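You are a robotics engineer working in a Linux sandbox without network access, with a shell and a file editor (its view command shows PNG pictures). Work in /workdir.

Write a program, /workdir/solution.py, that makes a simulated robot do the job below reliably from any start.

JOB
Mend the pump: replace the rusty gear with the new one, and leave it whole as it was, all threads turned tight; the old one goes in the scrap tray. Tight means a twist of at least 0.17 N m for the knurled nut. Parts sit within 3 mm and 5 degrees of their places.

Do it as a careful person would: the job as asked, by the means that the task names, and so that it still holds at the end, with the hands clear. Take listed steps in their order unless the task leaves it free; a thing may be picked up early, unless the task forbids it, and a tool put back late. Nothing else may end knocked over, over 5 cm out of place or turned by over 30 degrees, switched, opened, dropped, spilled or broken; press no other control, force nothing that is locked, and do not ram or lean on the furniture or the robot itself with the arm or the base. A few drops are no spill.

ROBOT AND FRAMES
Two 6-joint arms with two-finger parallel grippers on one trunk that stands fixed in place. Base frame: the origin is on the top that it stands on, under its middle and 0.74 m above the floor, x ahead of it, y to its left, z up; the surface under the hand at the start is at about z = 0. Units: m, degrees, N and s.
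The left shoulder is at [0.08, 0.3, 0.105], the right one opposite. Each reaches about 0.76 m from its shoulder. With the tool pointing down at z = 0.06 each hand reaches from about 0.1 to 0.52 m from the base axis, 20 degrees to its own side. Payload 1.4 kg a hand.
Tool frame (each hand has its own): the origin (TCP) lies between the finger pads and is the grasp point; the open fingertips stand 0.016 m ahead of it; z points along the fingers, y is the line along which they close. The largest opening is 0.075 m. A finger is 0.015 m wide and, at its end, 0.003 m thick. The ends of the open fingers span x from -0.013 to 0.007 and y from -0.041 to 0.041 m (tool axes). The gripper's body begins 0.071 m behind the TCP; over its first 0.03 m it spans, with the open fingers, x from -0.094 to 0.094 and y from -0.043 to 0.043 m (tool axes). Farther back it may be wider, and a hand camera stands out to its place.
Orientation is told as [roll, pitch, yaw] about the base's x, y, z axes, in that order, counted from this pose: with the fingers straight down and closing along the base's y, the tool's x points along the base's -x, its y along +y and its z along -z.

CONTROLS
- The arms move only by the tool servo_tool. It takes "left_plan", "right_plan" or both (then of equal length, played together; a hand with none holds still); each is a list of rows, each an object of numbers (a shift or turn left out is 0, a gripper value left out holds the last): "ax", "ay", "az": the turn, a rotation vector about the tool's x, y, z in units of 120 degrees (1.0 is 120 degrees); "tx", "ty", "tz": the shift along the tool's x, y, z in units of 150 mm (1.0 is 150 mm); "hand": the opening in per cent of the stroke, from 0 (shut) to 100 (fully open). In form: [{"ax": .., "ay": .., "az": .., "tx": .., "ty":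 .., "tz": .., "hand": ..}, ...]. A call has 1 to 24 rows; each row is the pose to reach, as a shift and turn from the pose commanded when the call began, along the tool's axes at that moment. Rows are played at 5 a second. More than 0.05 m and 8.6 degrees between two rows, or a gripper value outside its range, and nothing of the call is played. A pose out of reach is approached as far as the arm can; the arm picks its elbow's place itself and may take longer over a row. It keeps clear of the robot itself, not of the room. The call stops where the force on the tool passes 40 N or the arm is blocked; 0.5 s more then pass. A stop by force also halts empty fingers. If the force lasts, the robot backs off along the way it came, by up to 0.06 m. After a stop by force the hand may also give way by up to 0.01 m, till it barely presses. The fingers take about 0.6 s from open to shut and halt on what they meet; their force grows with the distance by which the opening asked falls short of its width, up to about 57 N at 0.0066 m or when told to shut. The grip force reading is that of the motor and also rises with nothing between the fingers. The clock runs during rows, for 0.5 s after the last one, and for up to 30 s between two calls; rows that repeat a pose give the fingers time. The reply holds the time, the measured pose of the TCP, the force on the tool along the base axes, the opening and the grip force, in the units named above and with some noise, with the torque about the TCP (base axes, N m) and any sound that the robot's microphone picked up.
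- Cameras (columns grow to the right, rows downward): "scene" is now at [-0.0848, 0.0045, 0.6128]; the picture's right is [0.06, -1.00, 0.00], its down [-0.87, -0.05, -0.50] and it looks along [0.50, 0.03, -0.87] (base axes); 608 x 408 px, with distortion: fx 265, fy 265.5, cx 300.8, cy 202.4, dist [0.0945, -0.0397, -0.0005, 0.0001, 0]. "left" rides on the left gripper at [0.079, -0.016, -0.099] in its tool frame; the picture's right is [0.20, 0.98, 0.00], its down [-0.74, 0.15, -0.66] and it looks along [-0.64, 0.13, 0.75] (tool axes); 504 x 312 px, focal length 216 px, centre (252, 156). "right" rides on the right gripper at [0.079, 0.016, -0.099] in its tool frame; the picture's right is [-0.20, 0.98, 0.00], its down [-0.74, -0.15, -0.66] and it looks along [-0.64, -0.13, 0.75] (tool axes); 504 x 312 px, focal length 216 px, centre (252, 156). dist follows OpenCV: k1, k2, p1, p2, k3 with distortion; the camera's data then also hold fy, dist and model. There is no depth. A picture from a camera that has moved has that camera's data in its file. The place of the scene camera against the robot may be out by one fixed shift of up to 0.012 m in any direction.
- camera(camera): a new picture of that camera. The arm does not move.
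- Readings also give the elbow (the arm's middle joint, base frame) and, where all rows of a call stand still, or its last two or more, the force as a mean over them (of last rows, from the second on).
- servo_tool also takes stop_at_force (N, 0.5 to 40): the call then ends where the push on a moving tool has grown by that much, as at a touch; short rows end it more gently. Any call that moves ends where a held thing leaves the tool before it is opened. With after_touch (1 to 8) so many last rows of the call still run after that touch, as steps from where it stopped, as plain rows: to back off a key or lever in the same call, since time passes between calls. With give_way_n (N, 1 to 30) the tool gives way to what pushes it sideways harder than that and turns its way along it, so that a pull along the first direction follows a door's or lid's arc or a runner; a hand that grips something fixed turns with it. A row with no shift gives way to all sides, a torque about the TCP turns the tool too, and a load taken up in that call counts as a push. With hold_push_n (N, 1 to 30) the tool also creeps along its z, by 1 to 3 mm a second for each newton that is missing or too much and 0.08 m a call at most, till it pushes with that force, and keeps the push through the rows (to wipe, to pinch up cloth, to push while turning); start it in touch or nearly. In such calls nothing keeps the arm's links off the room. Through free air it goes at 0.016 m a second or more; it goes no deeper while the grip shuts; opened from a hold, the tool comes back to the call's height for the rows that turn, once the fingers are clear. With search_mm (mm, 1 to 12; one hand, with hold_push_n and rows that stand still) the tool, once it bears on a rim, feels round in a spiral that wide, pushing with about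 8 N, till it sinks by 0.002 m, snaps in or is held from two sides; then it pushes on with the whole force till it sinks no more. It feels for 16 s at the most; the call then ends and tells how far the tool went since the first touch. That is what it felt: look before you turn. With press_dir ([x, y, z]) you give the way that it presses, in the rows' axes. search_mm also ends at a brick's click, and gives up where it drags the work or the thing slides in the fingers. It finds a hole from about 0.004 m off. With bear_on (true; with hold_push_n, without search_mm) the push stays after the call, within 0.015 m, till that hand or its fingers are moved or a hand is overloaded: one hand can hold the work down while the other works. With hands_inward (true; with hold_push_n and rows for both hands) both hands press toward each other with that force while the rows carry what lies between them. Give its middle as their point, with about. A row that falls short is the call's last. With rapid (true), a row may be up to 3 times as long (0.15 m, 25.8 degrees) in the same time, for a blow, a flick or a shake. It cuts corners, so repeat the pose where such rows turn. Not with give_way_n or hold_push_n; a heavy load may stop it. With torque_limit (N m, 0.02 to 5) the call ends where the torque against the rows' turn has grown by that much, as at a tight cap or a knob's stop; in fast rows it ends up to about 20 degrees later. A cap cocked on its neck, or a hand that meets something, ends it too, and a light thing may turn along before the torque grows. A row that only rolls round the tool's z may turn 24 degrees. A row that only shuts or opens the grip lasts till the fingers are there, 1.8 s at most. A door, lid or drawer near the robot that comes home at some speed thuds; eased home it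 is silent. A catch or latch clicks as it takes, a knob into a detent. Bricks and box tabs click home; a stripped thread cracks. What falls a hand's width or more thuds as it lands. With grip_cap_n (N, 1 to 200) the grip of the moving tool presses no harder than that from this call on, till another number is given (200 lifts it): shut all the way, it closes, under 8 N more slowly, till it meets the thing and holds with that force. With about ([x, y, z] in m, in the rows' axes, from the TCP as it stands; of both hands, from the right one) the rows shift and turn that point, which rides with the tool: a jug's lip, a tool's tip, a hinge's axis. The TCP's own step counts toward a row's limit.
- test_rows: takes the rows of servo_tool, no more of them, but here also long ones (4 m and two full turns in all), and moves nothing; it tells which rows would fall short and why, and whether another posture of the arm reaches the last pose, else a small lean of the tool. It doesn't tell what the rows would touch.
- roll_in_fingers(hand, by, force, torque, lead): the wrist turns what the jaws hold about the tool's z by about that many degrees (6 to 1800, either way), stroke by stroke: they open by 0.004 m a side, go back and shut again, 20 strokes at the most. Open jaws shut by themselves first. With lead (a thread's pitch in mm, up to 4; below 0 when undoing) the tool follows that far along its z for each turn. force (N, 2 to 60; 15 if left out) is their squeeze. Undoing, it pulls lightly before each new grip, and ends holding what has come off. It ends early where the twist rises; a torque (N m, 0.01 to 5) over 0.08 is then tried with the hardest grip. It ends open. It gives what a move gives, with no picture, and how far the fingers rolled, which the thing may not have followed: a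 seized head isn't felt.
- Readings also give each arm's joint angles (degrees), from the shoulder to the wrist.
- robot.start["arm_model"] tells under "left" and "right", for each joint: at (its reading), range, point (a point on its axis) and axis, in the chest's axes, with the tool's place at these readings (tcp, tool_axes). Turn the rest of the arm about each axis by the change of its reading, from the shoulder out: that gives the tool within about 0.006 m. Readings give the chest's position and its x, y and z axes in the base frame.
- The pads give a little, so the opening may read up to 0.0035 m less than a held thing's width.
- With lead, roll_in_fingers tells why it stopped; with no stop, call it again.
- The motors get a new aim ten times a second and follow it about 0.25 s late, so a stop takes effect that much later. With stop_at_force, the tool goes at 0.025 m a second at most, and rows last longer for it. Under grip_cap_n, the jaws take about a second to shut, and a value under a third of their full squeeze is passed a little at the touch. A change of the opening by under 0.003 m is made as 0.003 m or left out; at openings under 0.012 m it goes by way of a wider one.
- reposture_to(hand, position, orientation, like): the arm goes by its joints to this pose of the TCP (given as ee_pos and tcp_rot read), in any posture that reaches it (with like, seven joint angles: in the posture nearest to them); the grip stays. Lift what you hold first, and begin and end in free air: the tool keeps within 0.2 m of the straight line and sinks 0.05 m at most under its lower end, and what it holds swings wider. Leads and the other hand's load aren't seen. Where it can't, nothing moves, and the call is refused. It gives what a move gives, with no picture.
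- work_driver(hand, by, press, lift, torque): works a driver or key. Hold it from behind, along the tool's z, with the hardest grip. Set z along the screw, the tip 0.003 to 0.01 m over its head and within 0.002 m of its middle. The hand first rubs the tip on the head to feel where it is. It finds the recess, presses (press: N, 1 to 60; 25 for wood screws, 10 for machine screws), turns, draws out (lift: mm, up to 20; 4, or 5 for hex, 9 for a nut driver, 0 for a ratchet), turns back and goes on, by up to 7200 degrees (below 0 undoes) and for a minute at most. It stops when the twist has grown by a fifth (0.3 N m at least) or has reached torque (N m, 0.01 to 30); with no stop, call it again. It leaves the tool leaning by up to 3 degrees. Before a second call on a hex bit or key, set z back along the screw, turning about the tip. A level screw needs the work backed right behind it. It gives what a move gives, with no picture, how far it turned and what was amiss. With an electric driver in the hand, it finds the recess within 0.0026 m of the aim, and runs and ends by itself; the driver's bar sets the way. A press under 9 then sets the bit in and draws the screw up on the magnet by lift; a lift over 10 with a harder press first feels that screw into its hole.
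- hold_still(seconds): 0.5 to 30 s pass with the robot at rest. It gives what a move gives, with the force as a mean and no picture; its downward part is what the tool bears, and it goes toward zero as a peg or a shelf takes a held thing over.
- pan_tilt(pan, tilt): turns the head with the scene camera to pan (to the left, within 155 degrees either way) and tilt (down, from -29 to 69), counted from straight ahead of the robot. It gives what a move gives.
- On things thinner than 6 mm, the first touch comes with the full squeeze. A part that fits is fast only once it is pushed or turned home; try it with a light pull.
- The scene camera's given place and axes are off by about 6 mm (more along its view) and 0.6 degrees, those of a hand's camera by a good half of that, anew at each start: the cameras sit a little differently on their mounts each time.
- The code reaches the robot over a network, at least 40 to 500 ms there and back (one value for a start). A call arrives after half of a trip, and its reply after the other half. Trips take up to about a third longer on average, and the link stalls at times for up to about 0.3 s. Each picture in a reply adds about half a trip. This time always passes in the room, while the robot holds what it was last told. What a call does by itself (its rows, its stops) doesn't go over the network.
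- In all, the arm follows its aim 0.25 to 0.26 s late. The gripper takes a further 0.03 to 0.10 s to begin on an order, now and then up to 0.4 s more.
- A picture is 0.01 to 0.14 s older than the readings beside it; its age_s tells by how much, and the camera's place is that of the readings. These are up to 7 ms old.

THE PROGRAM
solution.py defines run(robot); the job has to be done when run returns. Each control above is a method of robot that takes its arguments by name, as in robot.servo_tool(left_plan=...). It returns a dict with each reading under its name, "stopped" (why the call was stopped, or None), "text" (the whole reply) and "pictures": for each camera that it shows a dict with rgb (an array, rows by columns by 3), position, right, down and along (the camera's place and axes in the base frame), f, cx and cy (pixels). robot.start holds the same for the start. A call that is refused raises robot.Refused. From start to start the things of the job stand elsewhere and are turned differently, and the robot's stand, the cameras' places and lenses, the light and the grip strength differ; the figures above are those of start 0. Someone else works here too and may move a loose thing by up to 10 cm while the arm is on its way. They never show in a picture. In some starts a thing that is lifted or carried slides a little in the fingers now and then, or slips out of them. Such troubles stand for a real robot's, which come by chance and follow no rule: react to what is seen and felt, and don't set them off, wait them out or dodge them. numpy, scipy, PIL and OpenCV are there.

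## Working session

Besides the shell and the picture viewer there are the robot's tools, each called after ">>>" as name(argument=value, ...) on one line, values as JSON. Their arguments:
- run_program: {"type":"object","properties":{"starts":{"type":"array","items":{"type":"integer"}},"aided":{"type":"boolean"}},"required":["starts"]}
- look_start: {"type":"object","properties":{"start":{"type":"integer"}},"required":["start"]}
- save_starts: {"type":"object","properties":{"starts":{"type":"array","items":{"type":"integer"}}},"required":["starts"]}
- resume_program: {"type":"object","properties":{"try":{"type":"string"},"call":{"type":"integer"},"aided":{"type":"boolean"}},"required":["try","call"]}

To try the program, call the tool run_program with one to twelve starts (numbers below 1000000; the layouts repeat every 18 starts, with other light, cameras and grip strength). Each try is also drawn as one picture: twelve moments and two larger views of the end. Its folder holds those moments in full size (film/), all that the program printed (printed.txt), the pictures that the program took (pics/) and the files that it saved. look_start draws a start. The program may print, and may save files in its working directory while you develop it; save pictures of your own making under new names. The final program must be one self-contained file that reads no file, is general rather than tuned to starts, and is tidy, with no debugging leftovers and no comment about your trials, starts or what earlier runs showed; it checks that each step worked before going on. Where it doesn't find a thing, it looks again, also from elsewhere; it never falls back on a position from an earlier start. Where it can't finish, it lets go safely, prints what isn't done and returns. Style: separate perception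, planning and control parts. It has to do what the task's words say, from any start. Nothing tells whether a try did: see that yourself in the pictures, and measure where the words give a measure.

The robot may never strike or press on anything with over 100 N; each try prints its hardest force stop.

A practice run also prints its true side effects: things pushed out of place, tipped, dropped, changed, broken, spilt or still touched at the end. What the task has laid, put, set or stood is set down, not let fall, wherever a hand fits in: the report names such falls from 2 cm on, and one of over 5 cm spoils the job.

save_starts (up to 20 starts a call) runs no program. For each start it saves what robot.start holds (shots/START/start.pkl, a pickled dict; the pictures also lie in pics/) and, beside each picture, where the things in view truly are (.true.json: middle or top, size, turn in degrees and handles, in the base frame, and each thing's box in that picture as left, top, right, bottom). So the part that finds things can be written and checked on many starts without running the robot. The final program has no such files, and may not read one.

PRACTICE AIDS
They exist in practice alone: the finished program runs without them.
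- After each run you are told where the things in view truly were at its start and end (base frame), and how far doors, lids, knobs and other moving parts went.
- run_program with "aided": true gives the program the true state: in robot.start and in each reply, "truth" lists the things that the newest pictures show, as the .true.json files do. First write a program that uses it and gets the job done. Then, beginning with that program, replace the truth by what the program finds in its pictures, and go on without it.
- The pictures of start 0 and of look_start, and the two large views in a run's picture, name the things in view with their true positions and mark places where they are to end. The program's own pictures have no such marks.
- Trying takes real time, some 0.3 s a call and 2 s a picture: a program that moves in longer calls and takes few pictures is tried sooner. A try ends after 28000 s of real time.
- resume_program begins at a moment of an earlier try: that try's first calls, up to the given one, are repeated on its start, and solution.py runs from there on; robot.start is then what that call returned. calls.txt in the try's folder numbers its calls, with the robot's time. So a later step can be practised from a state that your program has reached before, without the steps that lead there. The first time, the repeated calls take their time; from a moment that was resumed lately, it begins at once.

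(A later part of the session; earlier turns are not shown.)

```bash
cd /workdir && ls -la . src src_v1 dev && wc -l src/*
```

```text
.:
total 148
drwxr-xr-x  9 agent agent   4096 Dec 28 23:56 .
drwxr-xr-x 22 root  root    4096 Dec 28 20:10 ..
drwxr-xr-x  2 agent agent   4096 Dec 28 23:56 dev
drwxr-xr-x  2 agent agent   4096 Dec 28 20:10 pics
drwxr-xr-x 54 agent agent   4096 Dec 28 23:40 runs
drwxr-xr-x 56 agent agent   4096 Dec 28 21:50 shots
-rw-r--r--  1 agent agent 108790 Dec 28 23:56 solution.py
drwxr-xr-x  2 agent agent   4096 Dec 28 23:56 src
drwxr-xr-x  2 agent agent   4096 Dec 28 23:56 src_v1
drwxr-xr-x  3 agent agent   4096 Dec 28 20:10 start0

dev:
total 164
drwxr-xr-x 2 agent agent 4096 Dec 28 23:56 .
drwxr-xr-x 9 agent agent 4096 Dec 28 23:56 ..
-rw-r--r-- 1 agent agent 2247 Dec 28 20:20 arm0.py
-rw-r--r-- 1 agent agent 2855 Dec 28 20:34 ba.py
-rw-r--r-- 1 agent agent 2018 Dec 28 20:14 base.py
-rwxr-xr-x 1 agent agent  144 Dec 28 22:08 build.sh
-rw-r--r-- 1 agent agent  474 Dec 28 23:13 data.py
-rw-r--r-- 1 agent agent 2782 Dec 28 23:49 drops.py
-rw-r--r-- 1 agent agent 4025 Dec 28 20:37 exp1.py
-rw-r--r-- 1 agent agent 1808 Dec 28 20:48 exp2.py
-rw-r--r-- 1 agent agent 1616 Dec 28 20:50 exp3.py
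-rw-r--r-- 1 agent agent  877 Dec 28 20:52 exp4.py
-rw-r--r-- 1 agent agent 1035 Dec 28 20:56 exp5.py
-rw-r--r-- 1 agent agent 1336 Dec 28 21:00 exp6.py
-rw-r--r-- 1 agent agent 1248 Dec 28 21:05 exp7.py
-rw-r--r-- 1 agent agent 1814 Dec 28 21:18 exp8.py
-rw-r--r-- 1 agent agent 3180 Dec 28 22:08 fake.py
-rw-r--r-- 1 agent agent 4257 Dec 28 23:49 fall.py
-rw-r--r-- 1 agent agent 2426 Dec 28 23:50 fall2.py
-rw-r--r-- 1 agent agent 2649 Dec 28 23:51 fall3.py
-rw-r--r-- 1 agent agent 2028 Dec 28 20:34 fing.py
-rw-r--r-- 1 agent agent 2160 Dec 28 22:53 hooks.py
-rw-r--r-- 1 agent agent 5851 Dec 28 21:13 job0.py
-rw-r--r-- 1 agent agent 1740 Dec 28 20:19 kin.py
-rw-r--r-- 1 agent agent  864 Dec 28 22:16 ld.py
-rw-r--r-- 1 agent agent 3286 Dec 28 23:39 m.py
-rw-r--r-- 1 agent agent 1042 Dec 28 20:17 mont.py
-rw-r--r-- 1 agent agent 4644 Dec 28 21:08 partsba.py
-rw-r--r-- 1 agent agent 4368 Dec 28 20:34 pumpba.py
-rw-r--r-- 1 agent agent 2509 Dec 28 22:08 rec.py
-rw-r--r-- 1 agent agent  786 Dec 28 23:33 s.py
-rw-r--r-- 1 agent agent  977 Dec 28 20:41 show.py
-rw-r--r-- 1 agent agent 1675 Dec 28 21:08 stiff.py
-rw-r--r-- 1 agent agent 2342 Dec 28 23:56 t_fall.py
-rw-r--r-- 1 agent agent 2116 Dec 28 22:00 t_scene.py
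-rw-r--r-- 1 agent agent  821 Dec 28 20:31 util.py
-rw-r--r-- 1 agent agent 1482 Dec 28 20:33 vis.py

src:
total 128
drwxr-xr-x 2 agent agent  4096 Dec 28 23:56 .
drwxr-xr-x 9 agent agent  4096 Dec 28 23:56 ..
-rw-r--r-- 1 agent agent  2666 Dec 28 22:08 a_math.py
-rw-r--r-- 1 agent agent  6987 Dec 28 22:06 b_shapes.py
-rw-r--r-- 1 agent agent 12431 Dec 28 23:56 c_models.py
-rw-r--r-- 1 agent agent 12551 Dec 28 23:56 d_view.py
-rw-r--r-- 1 agent agent  7714 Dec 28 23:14 d_z_find.py
-rw-r--r-- 1 agent agent  6891 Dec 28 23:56 d_z_lying.py
-rw-r--r-- 1 agent agent  5943 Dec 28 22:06 e_arm.py
-rw-r--r-- 1 agent agent  9006 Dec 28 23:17 f_hand.py
-rw-r--r-- 1 agent agent 10483 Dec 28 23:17 g_plan.py
-rw-r--r-- 1 agent agent 24493 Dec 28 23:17 h_skills.py
-rw-r--r-- 1 agent agent  1670 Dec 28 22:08 i_job.py

src_v1:
total 112
drwxr-xr-x 2 agent agent  4096 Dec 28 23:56 .
drwxr-xr-x 9 agent agent  4096 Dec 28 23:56 ..
-rw-r--r-- 1 agent agent  2666 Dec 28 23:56 a_math.py
-rw-r--r-- 1 agent agent  6987 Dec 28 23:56 b_shapes.py
-rw-r--r-- 1 agent agent 10762 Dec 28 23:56 c_models.py
-rw-r--r-- 1 agent agent 11902 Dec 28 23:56 d_view.py
-rw-r--r-- 1 agent agent  7714 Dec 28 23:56 d_z_find.py
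-rw-r--r-- 1 agent agent  5943 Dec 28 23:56 e_arm.py
-rw-r--r-- 1 agent agent  9006 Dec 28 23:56 f_hand.py
-rw-r--r-- 1 agent agent 10483 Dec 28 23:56 g_plan.py
-rw-r--r-- 1 agent agent 24493 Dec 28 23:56 h_skills.py
-rw-r--r-- 1 agent agent  1670 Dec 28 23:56 i_job.py
   104 src/a_math.py
   143 src/b_shapes.py
   249 src/c_models.py
   227 src/d_view.py
   149 src/d_z_find.py
   115 src/d_z_lying.py
   129 src/e_arm.py
   189 src/f_hand.py
   182 src/g_plan.py
   481 src/h_skills.py
    37 src/i_job.py
  2005 total
```

```bash
cd /workdir && cat src/a_math.py src/b_shapes.py src/c_models.py
```

```text
import itertools
from functools import cached_property, lru_cache, partial

import cv2
import numpy as np
from scipy.spatial.transform import Rotation

MM = 0.001
DEG = np.pi / 180
UP = np.array([0.0, 0.0, 1.0])


# ======================================================================================
# Poses (4 x 4 matrices)
# ======================================================================================

def pose(position=(0, 0, 0), rotation=None):
    T = np.eye(4)
    T[:3, 3] = position
    if rotation is not None:
        T[:3, :3] = rotation
    return T


def turn(vector):
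    return cv2.Rodrigues(np.asarray(vector, float))[0]


def turn_vector(rotation):
    return Rotation.from_matrix(rotation).as_rotvec()


def spin(angle):
    """Pose that only turns about z."""
    return pose(rotation=turn([0, 0, angle]))


def inv(T):
    return pose(-T[:3, :3].T @ T[:3, 3], T[:3, :3].T)


def apply(T, points):
    return np.asarray(points, float) @ T[:3, :3].T + T[:3, 3]


def twist_pose(twist):
    return pose(twist[:3], turn(twist[3:]))


def gap(A, B):
    """Shift and turn (in the common frame's axes) that lead from pose A to pose B."""
    return np.r_[B[:3, 3] - A[:3, 3], turn_vector(B[:3, :3] @ A[:3, :3].T)]


def moved(T, shift=(0, 0, 0), by=(0, 0, 0)):
    """The pose shifted, and turned about its own origin, in the common frame's axes."""
    return pose(T[:3, 3] + shift, turn(by) @ T[:3, :3])


def yaw_of(T):
    return np.arctan2(T[1, 0] - T[0, 1], T[0, 0] + T[1, 1])


def tilt_of(T):
    return np.arccos(np.clip(T[2, 2], -1, 1))


def level(T, height=None):
    """The pose without its tilt, and at this height if one is given."""
    return pose([*T[:2, 3], T[2, 3] if height is None else height]) @ spin(yaw_of(T))


def wrap(angle, period=2 * np.pi):
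    return (angle + period / 2) % period - period / 2


def norm(vector):
    return float(np.linalg.norm(vector))


def unit(vectors):
    return vectors / np.maximum(np.linalg.norm(vectors, axis=-1, keepdims=True), 1e-12)


TOOL_DOWN = np.diag([-1.0, 1.0, -1.0])


def pointing_down(position, yaw, pitch=0.0):
    """A tool pose with the fingers down, turned about the vertical and pitched about their closing line."""
    return pose(position, turn(UP * yaw) @ TOOL_DOWN @ turn([0, pitch, 0]))


def heading(tool):
    return yaw_of(tool[:3, :3] @ TOOL_DOWN)


def backed(tool, distance):
    return tool @ pose([0, 0, -distance])


def read_pose(reply, side):
    """A hand's pose as its readings give it."""
    turned = Rotation.from_euler('xyz', reply[side + '_tcp_rot'], degrees=True).as_matrix()
    return pose(reply[side + '_ee_pos'], turned @ TOOL_DOWN)


# ======================================================================================
# Perception: shapes made of lofts, whose edges can be looked for in a picture
# ======================================================================================

def circle(radius, sides=24, centre=(0, 0), phase=0.0):
    angle = phase + np.arange(sides) * 2 * np.pi / sides
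    return np.c_[np.cos(angle), np.sin(angle)] * radius + centre


def rounded(discs, steps=4):
    """Convex outline drawn round discs (x, y, radius) that are listed anticlockwise."""
    discs = np.array(discs, float)
    step = np.roll(discs, -1, 0) - discs
    leave = np.arctan2(step[:, 1], step[:, 0]) - np.arccos(-step[:, 2] / np.hypot(step[:, 0], step[:, 1]))
    points = []
    for (x, y, radius), first, last in zip(discs, np.roll(leave, 1), leave):
        angle = first + np.linspace(0, (last - first) % (2 * np.pi), steps + 1)
        points.append(np.c_[x + radius * np.cos(angle), y + radius * np.sin(angle)])
    return np.vstack(points)


def box(half_x, half_y, centre=(0, 0)):
    return np.array([(half_x, -half_y), (half_x, half_y), (-half_x, half_y), (-half_x, -half_y)]) + centre


def toothed(teeth, flank):
    """Outline of a wheel with a tooth on +x; flank lists (radius, half width) from root to tip."""
    flank = np.array(flank, float)
    half = np.arcsin(flank[:, 1] / flank[:, 0])
    angle = (np.arange(teeth)[:, None] * 2 * np.pi / teeth + np.r_[-half, half[::-1]]).ravel()
    radius = np.tile(np.r_[flank[:, 0], flank[::-1, 0]], teeth)
    return np.c_[np.cos(angle), np.sin(angle)] * radius[:, None]


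class Loft:
    """A solid between rings of corners (in mm). `show` names the edges worth looking for:
    t(op), b(ottom), s(ides). A hole only has the rim of its top; `hides` solids block the view."""

    def __init__(self, rings, show='tbs', hides=True, hole=False, weight=1.0):
        self.rings = np.array(rings, float) * MM
        self.show, self.hides, self.hole, self.weight = show, hides and not hole, hole, weight

    def at(self, T):
        return Loft(apply(T, self.rings) / MM, self.show, self.hides, self.hole, self.weight)

    def faces(self):
        low, high = self.rings[:-1], self.rings[1:]
        sides = unit(np.cross(np.roll(high, -1, 1) - low, high - np.roll(low, -1, 1)))
        caps = [unit(np.cross(ring, np.roll(ring, -1, 0)).sum(0)) for ring in self.rings[[0, -1]]]
        return sides, -caps[0], caps[1]

    def planes(self):
        sides, bottom, top = self.faces()
        normals = np.vstack([sides.reshape(-1, 3), bottom, top])
        return np.c_[normals, -(self.rings.reshape(-1, 3) @ normals.T).max(0)]

    def edges(self):
        """Rows of: both ends, and the normals of the two faces that meet there."""
        sides, bottom, top = self.faces()
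        rings, count, rows = self.rings, self.rings.shape[1], []
        for letter, ring, side, cap in (('b', rings[0], sides[0], bottom), ('t', rings[-1], sides[-1], top)):
            if letter in self.show:
                rows.append(np.c_[ring, np.roll(ring, -1, 0), -side if self.hole else side, np.tile(cap, (count, 1))])
        if 's' in self.show:
            rows += [np.c_[rings[k], rings[k + 1], sides[k], np.roll(sides[k], 1, 0)] for k in range(len(sides))]
        return np.vstack(rows) if rows else np.zeros((0, 12))


def prism(outline, bottom, top, **options):
    return Loft([np.c_[outline, np.full(len(outline), z)] for z in (bottom, top)], **options)


def hole(outline, top, **options):
    return prism(outline, top - 1, top, show='t', hole=True, **options)


def pipe(outline, first_x, last_x, **options):
    """A prism along x with an outline in (y, z)."""
    return Loft([np.c_[np.full(len(outline), x), outline] for x in (first_x, last_x)], **options)


class Shape:
    """A rigid body: points along its edges, and the convex solids that hide what is behind them."""

    def __init__(self, lofts, spacing=1.5 * MM):
        self.lofts = lofts
        edges = [loft.edges() for loft in lofts]
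        weight = np.concatenate([np.full(len(rows), loft.weight) for rows, loft in zip(edges, lofts)])
        edges = np.vstack(edges)
        run = edges[:, 3:6] - edges[:, :3]
        length = np.linalg.norm(run, axis=1)
        counts = np.ceil(length / spacing).astype(int)
        owner = np.repeat(np.arange(len(edges)), counts)
        share = np.concatenate([(np.arange(n) + 0.5) / max(n, 1) for n in counts])
        self.points = edges[owner, :3] + run[owner] * share[:, None]
        self.steps = run[owner] / counts[owner, None]
        self.faces = edges[owner, 6:].reshape(-1, 2, 3)
        self.crease = np.einsum('ij,ij->i', self.faces[:, 0], self.faces[:, 1]) < 0.7
        self.weights = weight[owner]
        self.corners = np.vstack([loft.rings.reshape(-1, 3) for loft in lofts])
        self.bounds = self.corners.min(0), self.corners.max(0)
        self.solids = []
        for loft in lofts:
            if loft.hides:
                corners = loft.rings.reshape(-1, 3)
                middle = (corners.min(0) + corners.max(0)) / 2
                self.solids.append((loft.planes(), middle, np.linalg.norm(corners - middle, axis=1).max()))

    @cached_property
    def skin(self):
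        """Points on all of its edges, for keeping clear of other bodies."""
        points = Shape([Loft(loft.rings / MM) for loft in self.lofts if not loft.hole], 4 * MM).points
        return points[np.unique(np.round(points / (3 * MM)), axis=0, return_index=True)[1]]

    def distance(self, points, limit):
        """About how near the points (in the shape's frame) come to its solids, `limit` at most."""
        points = points[((points > self.bounds[0] - max(limit, 0)) & (points < self.bounds[1] + max(limit, 0))).all(1)]
        if not len(points):
            return limit
        for planes, middle, radius in self.solids:
            near = points[((points - middle) ** 2).sum(1) < (radius + max(limit, 0)) ** 2]
            if len(near):
                limit = min(limit, (near @ planes[:, :3].T + planes[:, 3]).max(1).min())
        return limit

    def hides(self, eye, points, grow):
        """Which points (in the shape's frame) can't be seen from the eye, the solids grown by so much."""
        hidden = np.zeros(len(points), bool)
        rays = points - eye
        ways = unit(rays)
        for planes, middle, radius in self.solids:
            along = ways @ (middle - eye)
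            near = np.flatnonzero(~hidden & (norm(middle - eye) ** 2 - along ** 2 < (radius + abs(grow)) ** 2))
            if len(near):
                slope = rays[near] @ planes[:, :3].T
                slope[np.abs(slope) < 1e-12] = 1e-12
                crossing = (grow - planes[:, 3] - planes[:, :3] @ eye) / slope
                enter = np.where(slope < 0, crossing, 0).max(1)
                leave = np.where(slope > 0, crossing, 1).min(1)
                hidden[near] = (enter < np.minimum(leave, 1))
        return hidden


# ======================================================================================
# Perception: the things of the job (mm). A part's frame is at the middle of its underside;
# the pump's frame is on the bench under its middle, y toward the drive shaft.
# ======================================================================================

def lozenge(half_width, shoulder, shoulder_radius, end, end_radius):
    x = half_width - shoulder_radius
    return rounded([(x, -shoulder, shoulder_radius), (x, shoulder, shoulder_radius), (0, end, end_radius),
                    (-x, shoulder, shoulder_radius), (-x, -shoulder, shoulder_radius), (0, -end, end_radius)], 5)


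QUADRANTS = ((1, -1), (1, 1), (-1, 1), (-1, -1))
FOOT_Y = {'left': 0.3, 'right': -0.3}
STUD_Y, SHAFT_Y = 50.0, 15.0
BODY_OUTLINE = lozenge(25.1, 22.6, 19, 50.4, 13)
GEAR_OUTLINE = toothed(10, [(11.3, 2.4), (15, 2.25), (17.8, 0.85)])


def cavity_outline(radius):
    angle = np.linspace(-1, 1, 25)[:-1] * (np.pi - np.arccos(SHAFT_Y / radius))
    half = np.c_[-radius * np.sin(angle), SHAFT_Y + radius * np.cos(angle)]
    return np.vstack([half, -half])


def housing_lofts():
    return [
        prism(rounded([(57 * a, 87.2 * b, 8) for a, b in QUADRANTS]), 0, 6.8),
        *[prism(circle(5.9, 6, (52.3 * a, 82.5 * b), np.pi / 2), 6.8, 10.5, show='t') for a, b in QUADRANTS],
        prism(box(39.9, 33.8), 6.8, 14),
        *[prism(circle(3.9, 6, (33.2 * a, 26.2 * b), np.pi / 2), 14, 16.8, show='t') for a, b in QUADRANTS],
        prism(BODY_OUTLINE, 6.8, 45.7, hides=False),
        prism(BODY_OUTLINE, 6.8, 44, show=''),
        hole(cavity_outline(18.2), 45.7),
        *[prism(circle(3.5, 16, (0, y)), 45.7, 73.2) for y in (STUD_Y, -STUD_Y)],
        prism(circle(5.9, 20, (0, SHAFT_Y)), 45.7, 75.5),
        prism(circle(4.7, 20, (0, SHAFT_Y)), 75.5, 84.3, show='ts'),
        pipe(circle(9, 16, (0, 26.2)), -40.2, 38.2, show='s'),
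        pipe(circle(9.05, 6, (0, 26.2)), -48, -40.2),
        pipe(circle(9.7, 6, (0, 26.2)), 38.2, 44.7),
        pipe(circle(5, 12, (0, 26.2)), 44.7, 59.7)]


def teeth_lofts():
    return [prism(GEAR_OUTLINE, 0, 19.9, show='t', hides=False),
            prism(circle(11.3, 10, phase=np.pi / 10), 0, 19.9, show=''),
            *[prism(GEAR_OUTLINE[6 * k:6 * k + 6], 0, 19.9, show='bs', weight=0.5) for k in range(10)]]


def gear_lofts():
    return [*teeth_lofts(), prism(circle(5.9), 19.9, 33.2)]


def plate_lofts():
    return [prism(lozenge(28.2, 24.8, 7.7, 50.2, 13.3), 0, 4.6),
            *[hole(circle(radius, 20, (0, sign * y)), 4.6)
              for radius, y in ((4.5, STUD_Y), (6.2, SHAFT_Y)) for sign in (1, -1)]]


def cover_lofts():
    return [prism(BODY_OUTLINE, 0, 9.6),
            prism(circle(11.9, 24, (0, SHAFT_Y)), 9.6, 21.5),
            prism(circle(9, 24, (0, -SHAFT_Y)), 9.6, 15.5),
            hole(circle(6, 20, (0, SHAFT_Y)), 21.5),
            *[hole(circle(4.3, 20, (0, y)), 9.6) for y in (STUD_Y, -STUD_Y)]]


def nut_lofts():
    return [prism(circle(8.7), 0, 12.4, show='bs'), prism(circle(12.95, 32), 12.4, 23.9), hole(circle(4.1, 16), 23.9)]


def sprocket_lofts():
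    return [prism(circle(10.65), 0, 10.2),
            hole(circle(5, 20), 10.2),
            prism(toothed(12, [(13.9, 2.6), (17.75, 0.9)]), 3, 6.9, show='t', hides=False),
            prism(circle(14.5, 12), 3, 6.6, show='')]


def rest_lofts():
    return [prism(box(80.2, 55.2), 0, 6.7), *[prism(box(76, 3.8, (0, y)), 6.7, 17) for y in (32.3, -32.3)]]


def tray_lofts():
    walls = [box(75, 1.5, (0, 58.5 * sign)) for sign in (1, -1)] + [box(1.5, 60, (73.5 * sign, 0)) for sign in (1, -1)]
    return [prism(box(75, 60), 0, 30, hides=False), hole(box(72, 57), 30), *[prism(wall, 0, 30, show='') for wall in walls]]


def leaflet_lofts():
    """The leaflet's stand; its frame is at the middle of its front foot, x toward its back."""
    return [Loft([np.c_[box(97, 211, (97, 0)), np.zeros(4)], np.c_[box(5, 211, (130, 0)), np.full(4, 265)]])]


def finger_lofts(sign):
    """A finger whose pad is at y = 0 of the tool frame; sections are (z, back x, front x, inner y, outer y)."""
    sections = [(16, -3.6, 6.3, 0.1, 2.8), (8.65, -10, 6.7, -0.1, 3.9), (-11.15, -27.4, 7.1, 0.7, 7.1),
                (-49.3, -59.6, 8.4, 2.6, 21.7), (-65, -55, 8, 4, 25)]
    rings = []
    for z, back, front, inner, outer in sections:
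        low, high = sorted((sign * inner, sign * outer))
        rings.append([(front, low, z), (front, high, z), (back, high, z), (back, low, z)])
    return [Loft([rings[k + 1], rings[k]], show=show) for k, show in enumerate(('ts', 's', 's', ''))]


def placed(lofts, T):
    return [loft.at(T) for loft in lofts]


@lru_cache(maxsize=64)
def gripper_shape(opening):
    return Shape([*placed(finger_lofts(-1), pose([0, -opening / 2, 0])),
                  *placed(finger_lofts(1), pose([0, opening / 2, 0])),
                  prism(box(52, 68, (-41, 0)), -110, -63, show=''),
                  prism(box(96, 44), -135, -100, show='', hides=False),
                  prism(box(17, 35, (79, 0)), -116, -82, show='', hides=False)])


def limb(first, last, radius):
    """A rough round bar between two points (all in m)."""
    run = np.asarray(last) - first
    axis = np.cross(UP, unit(run))
    T = pose(first, turn(unit(axis) * np.arctan2(norm(axis), unit(run)[2])))
    return prism(circle(radius / MM, 8), -0.6 * radius / MM, (norm(run) + 0.6 * radius) / MM).at(T)


def robot_shape(reply, sides):
    """The robot's mast and these arms as far as their grippers, in the base frame."""
    lofts = [prism(circle(55, 8), 0, 60), limb([0, 0, 0.06], [-0.1, 0, 0.4], 0.035)]
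    for side in sides:
        y, tool = FOOT_Y[side], read_pose(reply, side)
        elbow, wrist = reply[side + '_elbow'], apply(tool, [-0.044, 0, -0.2])
        lofts += [prism(box(45, 105, (60, y / MM)), 0, 10), limb([0.06, y, 0], [0.06, y, 0.1], 0.06),
                  limb([0.08, y, 0.105], elbow, 0.045), limb(elbow, wrist, 0.055),
                  limb(wrist, apply(tool, [-0.044, 0, -0.1]), 0.06), prism(box(45, 50, (-25, 0)), -70, 20).at(tool)]
    return Shape(lofts, 20 * MM)


class Thing:
    """`tint` is its (red, yellow) against the bench's wood; it looks the same after a turn by `period` degrees; it
    counts as seen where a fit scores `good_fit`."""

    def __init__(self, name, lofts, tint=None, period=360, good_fit=0.33, spacing=1.5 * MM):
        self.name, self.lofts, self.period, self.good_fit = name, lofts, period * DEG, good_fit
        self.tint = None if tint is None else np.array(tint)
        self.shape = Shape(lofts, spacing)
        corners = self.shape.corners
        self.half = np.abs(corners[:, :2]).max(0)
        self.radius, self.height = np.hypot(*corners[:, :2].T).max(), corners[:, 2].max()
        self.middle = np.array([0, 0, self.height / 2])
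        self.place = None


class Pinch:
    """A way to hold a part (mm): the fingers close along its x (a round part's: any radius) or its z on a point
    where it is `width` wide, and which then lies `depth` ahead of the TCP."""

    def __init__(self, point, axis, width, depth):
        self.point, self.axis, self.width, self.depth = np.array(point) * MM, axis, width * MM, depth * MM
        self.wide, self.snug = self.width + 15 * MM, self.width + 9 * MM       # openings on the bench and in the pump

    def fits(self, opening):
        """Whether shut fingers that stand so far apart can be holding it."""
        return max(0.4 * MM, self.width - 5.5 * MM) < opening < self.width + 2 * MM


class Part(Thing):
    """A part of the pump (mm and degrees). `seat` is its place there, which fits it again after a turn by `key`; it
    enters with its underside at the height `mouth`, in the first of its pinches, the tool best at the heading
    `approach`. Turned over about the height `waist` it looks much the same, and quite the same if `two_faced`."""

    def __init__(self, name, lofts, tint, period, good_fit, seat, key, mouth, approach, pinches, waist, two_faced=False):
        super().__init__(name, lofts, tint, period, good_fit)
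        self.seat, self.key, self.mouth, self.approach = pose(np.array(seat) * MM), key * DEG, mouth * MM, approach * DEG
        self.pinches = [Pinch(*values) for values in pinches]
        self.pinch = self.pinches[0]
        self.grip = self.pinch.point + UP * self.pinch.depth
        self.turned_over = pose(UP * 2 * waist * MM, np.diag([-1.0, 1.0, -1.0]))
        self.is_round, self.two_faced = period < 90, two_faced
        self.mounted, self.rise = True, 0.0     # whether it is on its pins, and how far above its seat
        self.fallen = False                     # whether it lies otherwise than it would be set down
        self.left_at = None                     # where it left the hand


STEEL, RUST, BRASS, BLUE, RED, TAN = None, (0.2, 0), (0.04, 0.42), (-0.46, -0.5), (0.72, -0.05), (0.02, 0.14)


def gear(name, tint):
    return Part(name, gear_lofts(), tint, period=36, good_fit=0.34, seat=(0, -SHAFT_Y, 26), key=36, mouth=46, approach=-36,
                pinches=[((0, 0, 27), 'x', 12, 10.5), ((0, 0, 10), 'x', 35, 7), ((0, 0, 16.6), 'z', 33.2, 7)], waist=10)


def wear_plate():
    pinches = [((0, y, 2.3), 'x', 56.5, 7.5) for y in (0, 14, -14)]
    pinches += [((x, y, 2.3), 'z', 4.6, 8) for x, y in ((20, 0), (-20, 0), (0, 35), (0, -35))]
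    return Part('wear plate', plate_lofts(), BRASS, period=180, good_fit=0.5, seat=(0, 0, 46), key=180, mouth=86,
                approach=-90, pinches=pinches, waist=2.3, two_faced=True)


def cover():
    pinches = [((0, y, 5), 'x', 50.5, 12.5) for y in (3, 14, -14)]
    pinches += [((x, y, 4.8), 'z', 9.6, 10) for x, y in ((19, 0), (-19, 0), (0, 42), (0, -42))]
    return Part('cover', cover_lofts(), BLUE, period=360, good_fit=0.45, seat=(0, 0, 51), key=360, mouth=86,
                approach=-90, pinches=pinches, waist=4.8)


def nut(name, y):
    return Part(name, nut_lofts(), STEEL, period=0, good_fit=0.48, seat=(0, y, 61), key=15, mouth=73.5, approach=60,
                pinches=[((0, 0, 18), 'x', 25.5, 10), ((0, 0, 12), 'z', 23.9, 7)], waist=18.15)


def sprocket():
    return Part('sprocket', sprocket_lofts(), STEEL, period=30, good_fit=0.35, seat=(0, SHAFT_Y, 74), key=360, mouth=86,
                approach=-90, pinches=[((0, 0, 5), 'x', 34.5, 11), ((0, 0, 5.1), 'z', 10.2, 7)], waist=5.1, two_faced=True)


class Bench:
    """What is known to stand where. A part is mounted in the pump, or has a place, or is in the hand or lost."""

    def __init__(self):
        self.old_gear, self.new_gear = gear('rusty gear', RUST), gear('new gear', STEEL)
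        self.plate, self.cover, self.sprocket = wear_plate(), cover(), sprocket()
        self.nuts = [nut('first nut', STUD_Y), nut('second nut', -STUD_Y)]
        self.parts = [self.old_gear, self.new_gear, self.plate, self.cover, *self.nuts, self.sprocket]
        self.new_gear.mounted = False
        self.shapes = {}
        self.pump = Thing('pump', self.pump_shape().lofts, BLUE)
        self.pump_mean = None       # the pump's pose over all sightings; pump.place is that of the latest
        self.drive_gear = Thing('drive gear', teeth_lofts(), STEEL, 36)
        self.tray = Thing('scrap tray', tray_lofts(), RED, 180, 0.38, 3 * MM)
        self.rest = Thing('ribbed rest', rest_lofts(), TAN, 180, 0.35, 3 * MM)
        self.leaflet = Thing('leaflet', leaflet_lofts(), spacing=20 * MM)
        self.robot = []

    def pump_shape(self, without=None):
        """The housing with what is mounted on it."""
        parts = [part for part in self.parts[2:] if part.mounted and part is not without]
        key = tuple(part.name for part in parts)
        if key not in self.shapes:
            self.shapes[key] = Shape(housing_lofts() + [loft for part in parts for loft in placed(part.lofts, part.seat)])
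        return self.shapes[key]

    def loose_things(self, without=None):
        return [thing for thing in (self.leaflet, self.tray, self.rest, *(p for p in self.parts if not p.mounted))
                if thing.place is not None and thing is not without]

    def bodies(self, without=None):
        """(shape, pose) of everything that is in the way."""
        pump = [] if self.pump.place is None or without is self.pump else [(self.pump_shape(without), self.pump.place)]
        return pump + [(thing.shape, thing.place) for thing in self.loose_things(without)] + self.robot
```

```bash
cd /workdir && cat src/d_view.py
```

```text
# ======================================================================================
# Perception: fitting shapes to a picture
# ======================================================================================

EDGE_PIXELS = 10.0      # so many pixels of an edge count as one independent measurement


class View:
    """One picture. Poses here are in the camera's frame (x right, y down, z ahead); `place` is the camera's own."""

    def __init__(self, picture, wood=None):
        self.rgb = np.asarray(picture['rgb'])[..., :3].astype(np.float32)
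        self.height, self.width = self.rgb.shape[:2]
        self.focal = np.array([picture['f'], picture.get('fy', picture['f'])])
        self.centre = np.array([picture['cx'], picture['cy']]) - 0.5
        self.dist = np.array(picture['dist'], float) if picture.get('dist') is not None else None
        axes = np.array([picture['right'], picture['down'], picture['along']], float).T
        self.place = pose(picture['position'], Rotation.from_matrix(axes).as_matrix())
        self.blockers = []
        self.maps = {}
        soft = np.log(cv2.GaussianBlur(self.rgb, (0, 0), 0.7) + 14)
        light = soft.mean(2)
        tint = cv2.GaussianBlur(np.dstack([soft[..., 0] - soft[..., 2], soft[..., 1] - light]), (0, 0), 0.5)
        self.tones = np.dstack([light, 1.3 * tint])
        soft = np.log(cv2.GaussianBlur(self.rgb, (0, 0), 1.0) + 6)
        self.colours = np.dstack([soft[..., 0] - soft[..., 1], soft[..., 1] - soft[..., 2], soft.mean(2)])
        self.wood = self.find_wood() if wood is None else wood
        self.colours -= self.wood

    def find_wood(self):
        """The bench's colour (red, yellow, light) in this camera."""
        colours = self.colours.reshape(-1, 3)
        brown = ((colours[:, :2] > (0.08, 0.12)) & (colours[:, :2] < (0.4, 0.55))).all(1)
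        return np.median(colours[brown], 0) if brown.any() else np.float32([0.18, 0.29, 4.4])

    def project(self, points):
        flat = points[..., :2] / np.maximum(points[..., 2:], 1e-3)
        if self.dist is not None:
            r2 = np.minimum((flat ** 2).sum(-1, keepdims=True), 2.5)
            flat = flat * (1 + r2 * (self.dist[0] + r2 * (self.dist[1] + r2 * self.dist[4])))
        return flat * self.focal + self.centre

    def rays(self, pixels):
        wanted = (np.asarray(pixels, float) - self.centre) / self.focal
        flat = wanted
        for _ in range(0 if self.dist is None else 8):
            r2 = np.minimum((flat ** 2).sum(-1, keepdims=True), 2.5)
            flat = wanted / (1 + r2 * (self.dist[0] + r2 * (self.dist[1] + r2 * self.dist[4])))
        return np.concatenate([flat, np.ones_like(flat[..., :1])], -1)

    def inside(self, pixels, border=3):
        return ((pixels >= border) & (pixels <= np.array([self.width, self.height]) - 1 - border)).all(-1)

    def sample(self, image, pixels):
        pixels = np.asarray(pixels, np.float32)
        grid = pixels.reshape(len(pixels), -1, 2)
        values = cv2.remap(image, grid, None, cv2.INTER_LINEAR, borderMode=cv2.BORDER_REPLICATE)
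        return values.reshape(pixels.shape[:-1] + image.shape[2:])

    def hidden(self, points, bodies, grow):
        result = np.zeros(len(points), bool)
        for shape, T in bodies:
            back = inv(T)
            result |= shape.hides(back[:3, 3], apply(back, points), grow)
        return result

    def visible(self, shape, T, others=(), blockers=True):
        """Indices of the shape's edge points that show in the picture."""
        eye = inv(T)[:3, 3]
        front = np.einsum('ikj,ij->ik', shape.faces, eye - shape.points) > 0
        index = np.flatnonzero((front[:, 0] != front[:, 1]) | (shape.crease & front[:, 0]))
        points = apply(T, shape.points[index])
        keep = (points[:, 2] > 0.02) & self.inside(self.project(points))
        index, points = index[keep], points[keep]
        hidden = self.hidden(points, [(shape, T), *others], -0.25 * MM)
        if blockers:
            hidden |= self.hidden(points, self.blockers, 1.0 * MM)
        return index[~hidden]

    def outline(self, shape, T, index):
        """Points, pixels, edge normals in the picture and weights (edge length in pixels)."""
        points = apply(T, shape.points[index])
        pixels = self.project(points)
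        run = self.project(points + shape.steps[index] @ T[:3, :3].T) - pixels
        length = np.maximum(np.hypot(*run.T), 1e-6)
        normals = np.c_[run[:, 1], -run[:, 0]] / length[:, None]
        return points, pixels, normals, np.minimum(length, 3) * shape.weights[index]

    def edge_peaks(self, pixels, normals, reach):
        """Along each normal: offsets (px) and strengths (0 to 1) of the changes of tone."""
        offsets = np.arange(-reach - 2, reach + 3, dtype=float)
        line = pixels[:, None] + offsets[None, :, None] * normals[:, None]
        along = np.c_[-normals[:, 1], normals[:, 0]][:, None] * 0.8
        before, after = self.sample(self.tones, line - along), self.sample(self.tones, line + along)
        tones = (before + after) / 2
        across = np.linalg.norm(tones[:, 2:] - tones[:, :-2], axis=2) / 2
        lengthwise = np.linalg.norm(after - before, axis=2)[:, 2:-2] / 1.6
        low, mid, high = across[:, :-2], across[:, 1:-1], across[:, 2:]
        peak = (mid >= low) & (mid > high)
        shift = np.where(peak, 0.5 * (low - high) / np.minimum(low - 2 * mid + high, -1e-9), 0)
        square = mid ** 2 / (mid ** 2 + lengthwise ** 2 + 1e-9)
        return offsets[2:-2] + shift, peak * mid ** 2 / (mid ** 2 + 0.04 ** 2) * square ** 3

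    def match(self, pixels, normals, spread):
        """The likeliest edge near each point: its offset along the normal, and the trust in it."""
        offsets, strength = self.edge_peaks(pixels, normals, int(np.ceil(2.2 * spread)))
        belief = strength * np.exp(-0.5 * (offsets / spread) ** 2)
        best = belief.argmax(1)
        rows = np.arange(len(best))
        return offsets[rows, best], belief[rows, best]

    def slopes(self, points, pixels, normals, frame):
        """How far each point moves along its normal for a shift and turn of the body in `frame`."""
        flat = points[:, :2] / points[:, 2:]
        scaled = normals * self.focal
        pull = np.c_[scaled, -(scaled * flat).sum(1)] / points[:, 2:]
        return np.c_[pull @ frame[:3, :3], np.cross(points - frame[:3, 3], pull) @ frame[:3, :3]]

    @cached_property
    def gradients(self):
        """The products xx, yy and xy of the tones' slopes."""
        dx = cv2.Sobel(self.tones, -1, 1, 0, scale=0.125)
        dy = cv2.Sobel(self.tones, -1, 0, 1, scale=0.125)
        return (dx * dx).sum(2), (dy * dy).sum(2), (dx * dy).sum(2)

    @cached_property
    def grain(self):
        """Like the gradients, but all clear edges count alike."""
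        xx, yy, xy = self.gradients
        return cv2.GaussianBlur(np.dstack([xx, yy, xy]) / (xx + yy + 0.06 ** 2)[..., None], (0, 0), 1.2)

    def edge_maps(self, blur, border):
        """Edge strength for each of eight directions, spread out by so many pixels, with a blank border."""
        if (blur, border) not in self.maps:
            xx, yy, xy = self.gradients
            energy = xx + yy + 1e-9
            maps = []
            for angle in np.arange(8) * np.pi / 8:
                c, s = np.cos(angle), np.sin(angle)
                share = (c * c * xx + 2 * c * s * xy + s * s * yy) / energy
                strength = (share ** 6 * energy / (energy + 0.05 ** 2)).astype(np.float32)
                maps.append(cv2.GaussianBlur(strength, (0, 0), blur))
            maps = np.array(maps)
            self.maps[blur, border] = np.pad(maps - 0.6 * maps.mean(0), ((0, 0), (border, border), (border, border)))
        return self.maps[blur, border]

    def sweep(self, shape, T, reach, others=(), blur=1.2, count=3, blockers=True):
        """Slides the shape over the picture by up to `reach` pixels; returns the best (score, pixel shift)."""
        index = self.visible(shape, T, others, blockers)
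        if len(index) < 8:
            return []
        _, pixels, normals, weights = self.outline(shape, T, index[::1 + len(index) // 400])
        kind = np.round(np.arctan2(normals[:, 1], normals[:, 0]) / (np.pi / 8)).astype(int) % 8
        maps, size = self.edge_maps(blur, reach), 2 * reach + 1
        total = np.zeros((size, size), np.float32)
        for (u, v), k, weight in zip(np.round(pixels).astype(int).tolist(), kind.tolist(), (weights / weights.sum()).tolist()):
            total += weight * maps[k, v:v + size, u:u + size]
        rows, columns = np.nonzero(total >= cv2.dilate(total, np.ones((7, 7), np.uint8)))
        order = np.argsort(-total[rows, columns])[:count]
        return [(float(total[rows[k], columns[k]]), np.array([columns[k], rows[k]]) - reach) for k in order]

    def support(self, shape, T, index):
        """The share of the shape's visible outline that has an edge under it, and that outline's length."""
        if len(index) < 8:
            return 0.0, 0.0
        _, pixels, normals, weights = self.outline(shape, T, index)
        return float(self.match(pixels, normals, 0.8)[1] @ weights / weights.sum()), weights.sum() * norm(T[:3, 3]) / self.focal[0]

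    def score(self, shape, T, index):
        return self.support(shape, T, index)[0]

    def silhouette(self, bodies):
        """1 for the pixels that show these bodies."""
        mask = np.zeros((self.height, self.width), np.uint8)
        for shape, T in bodies:
            for loft in shape.lofts:
                corners = apply(T, loft.rings.reshape(-1, 3))
                if loft.hides and corners[:, 2].min() > 5 * MM:
                    cv2.fillConvexPoly(mask, cv2.convexHull(np.round(self.project(corners)).astype(np.int32)), 1)
        return mask

    def pull(self, shape, T, index, frame, spread):
        """Normal equations for the shift and turn in `frame` that brings the shape's points onto edges."""
        if len(index) < 8:
            return np.zeros((6, 6)), np.zeros(6)
        points, pixels, normals, weights = self.outline(shape, T, index)
        offsets, trust = self.match(pixels, normals, spread)
        slopes = self.slopes(points, pixels, normals, frame)
        weighted = slopes.T * (trust * weights / (EDGE_PIXELS * spread ** 2))
        return weighted @ slopes, weighted @ offsets

    def fit(self, shape, expected, frame, doubt, others=(), start=None, spreads=(2.5, 1.5, 1.0, 0.7), blockers=True):
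        """Moves the shape onto the picture's edges. `doubt` is how far it may be from `expected`
        (shifts along, and turns about, the axes of `frame`). Returns its pose and score."""
        T = expected if start is None else start
        change = inv(frame) @ T @ inv(expected) @ frame
        twist = np.r_[change[:3, 3], turn_vector(change[:3, :3])]
        index = []
        for stage, spread in enumerate(spreads):
            if stage % 2 == 0:
                index = self.visible(shape, T, others, blockers)
            for _ in range(3):
                stiffness, force = self.pull(shape, T, index, pose(apply(frame, twist[:3]), frame[:3, :3]), spread)
                twist = twist + np.linalg.solve(stiffness + np.diag(doubt ** -2.0), force - twist / doubt ** 2)
                T = frame @ twist_pose(twist) @ inv(frame) @ expected
        return T, self.score(shape, T, index)

    def search(self, shape, guesses, reach, fitter, others=(), blur=1.5, tries=3, blockers=True):
        """Sweeps each guessed pose over the picture and refines the best hits with fitter(T, pixel shift)."""
        hits = [(score, k, shift) for k, T in enumerate(guesses)
                for score, shift in self.sweep(shape, T, reach, others, blur, 2, blockers)]
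        hits.sort(key=lambda hit: -hit[0])
        fits = [fitter(guesses[k], shift) for _, k, shift in hits[:tries]]
        return max(fits, key=lambda fit: fit[1], default=(guesses[0], 0.0))

    def swung(self, T, shift, anchor=(0, 0, 0)):
        """The pose swung round the camera so that its anchor point moves by `shift` pixels."""
        point = apply(T, anchor)
        return pose(rotation=turn(np.cross(unit(point), unit(self.rays(self.project(point) + shift))))) @ T

    def slid(self, T, shift, normal, anchor=(0, 0, 0)):
        """The pose slid in a plane so that its anchor point moves by `shift` pixels."""
        point = apply(T, anchor)
        ray = self.rays(self.project(point) + shift)
        return moved(T, ray * (point @ normal) / (ray @ normal) - point)
```

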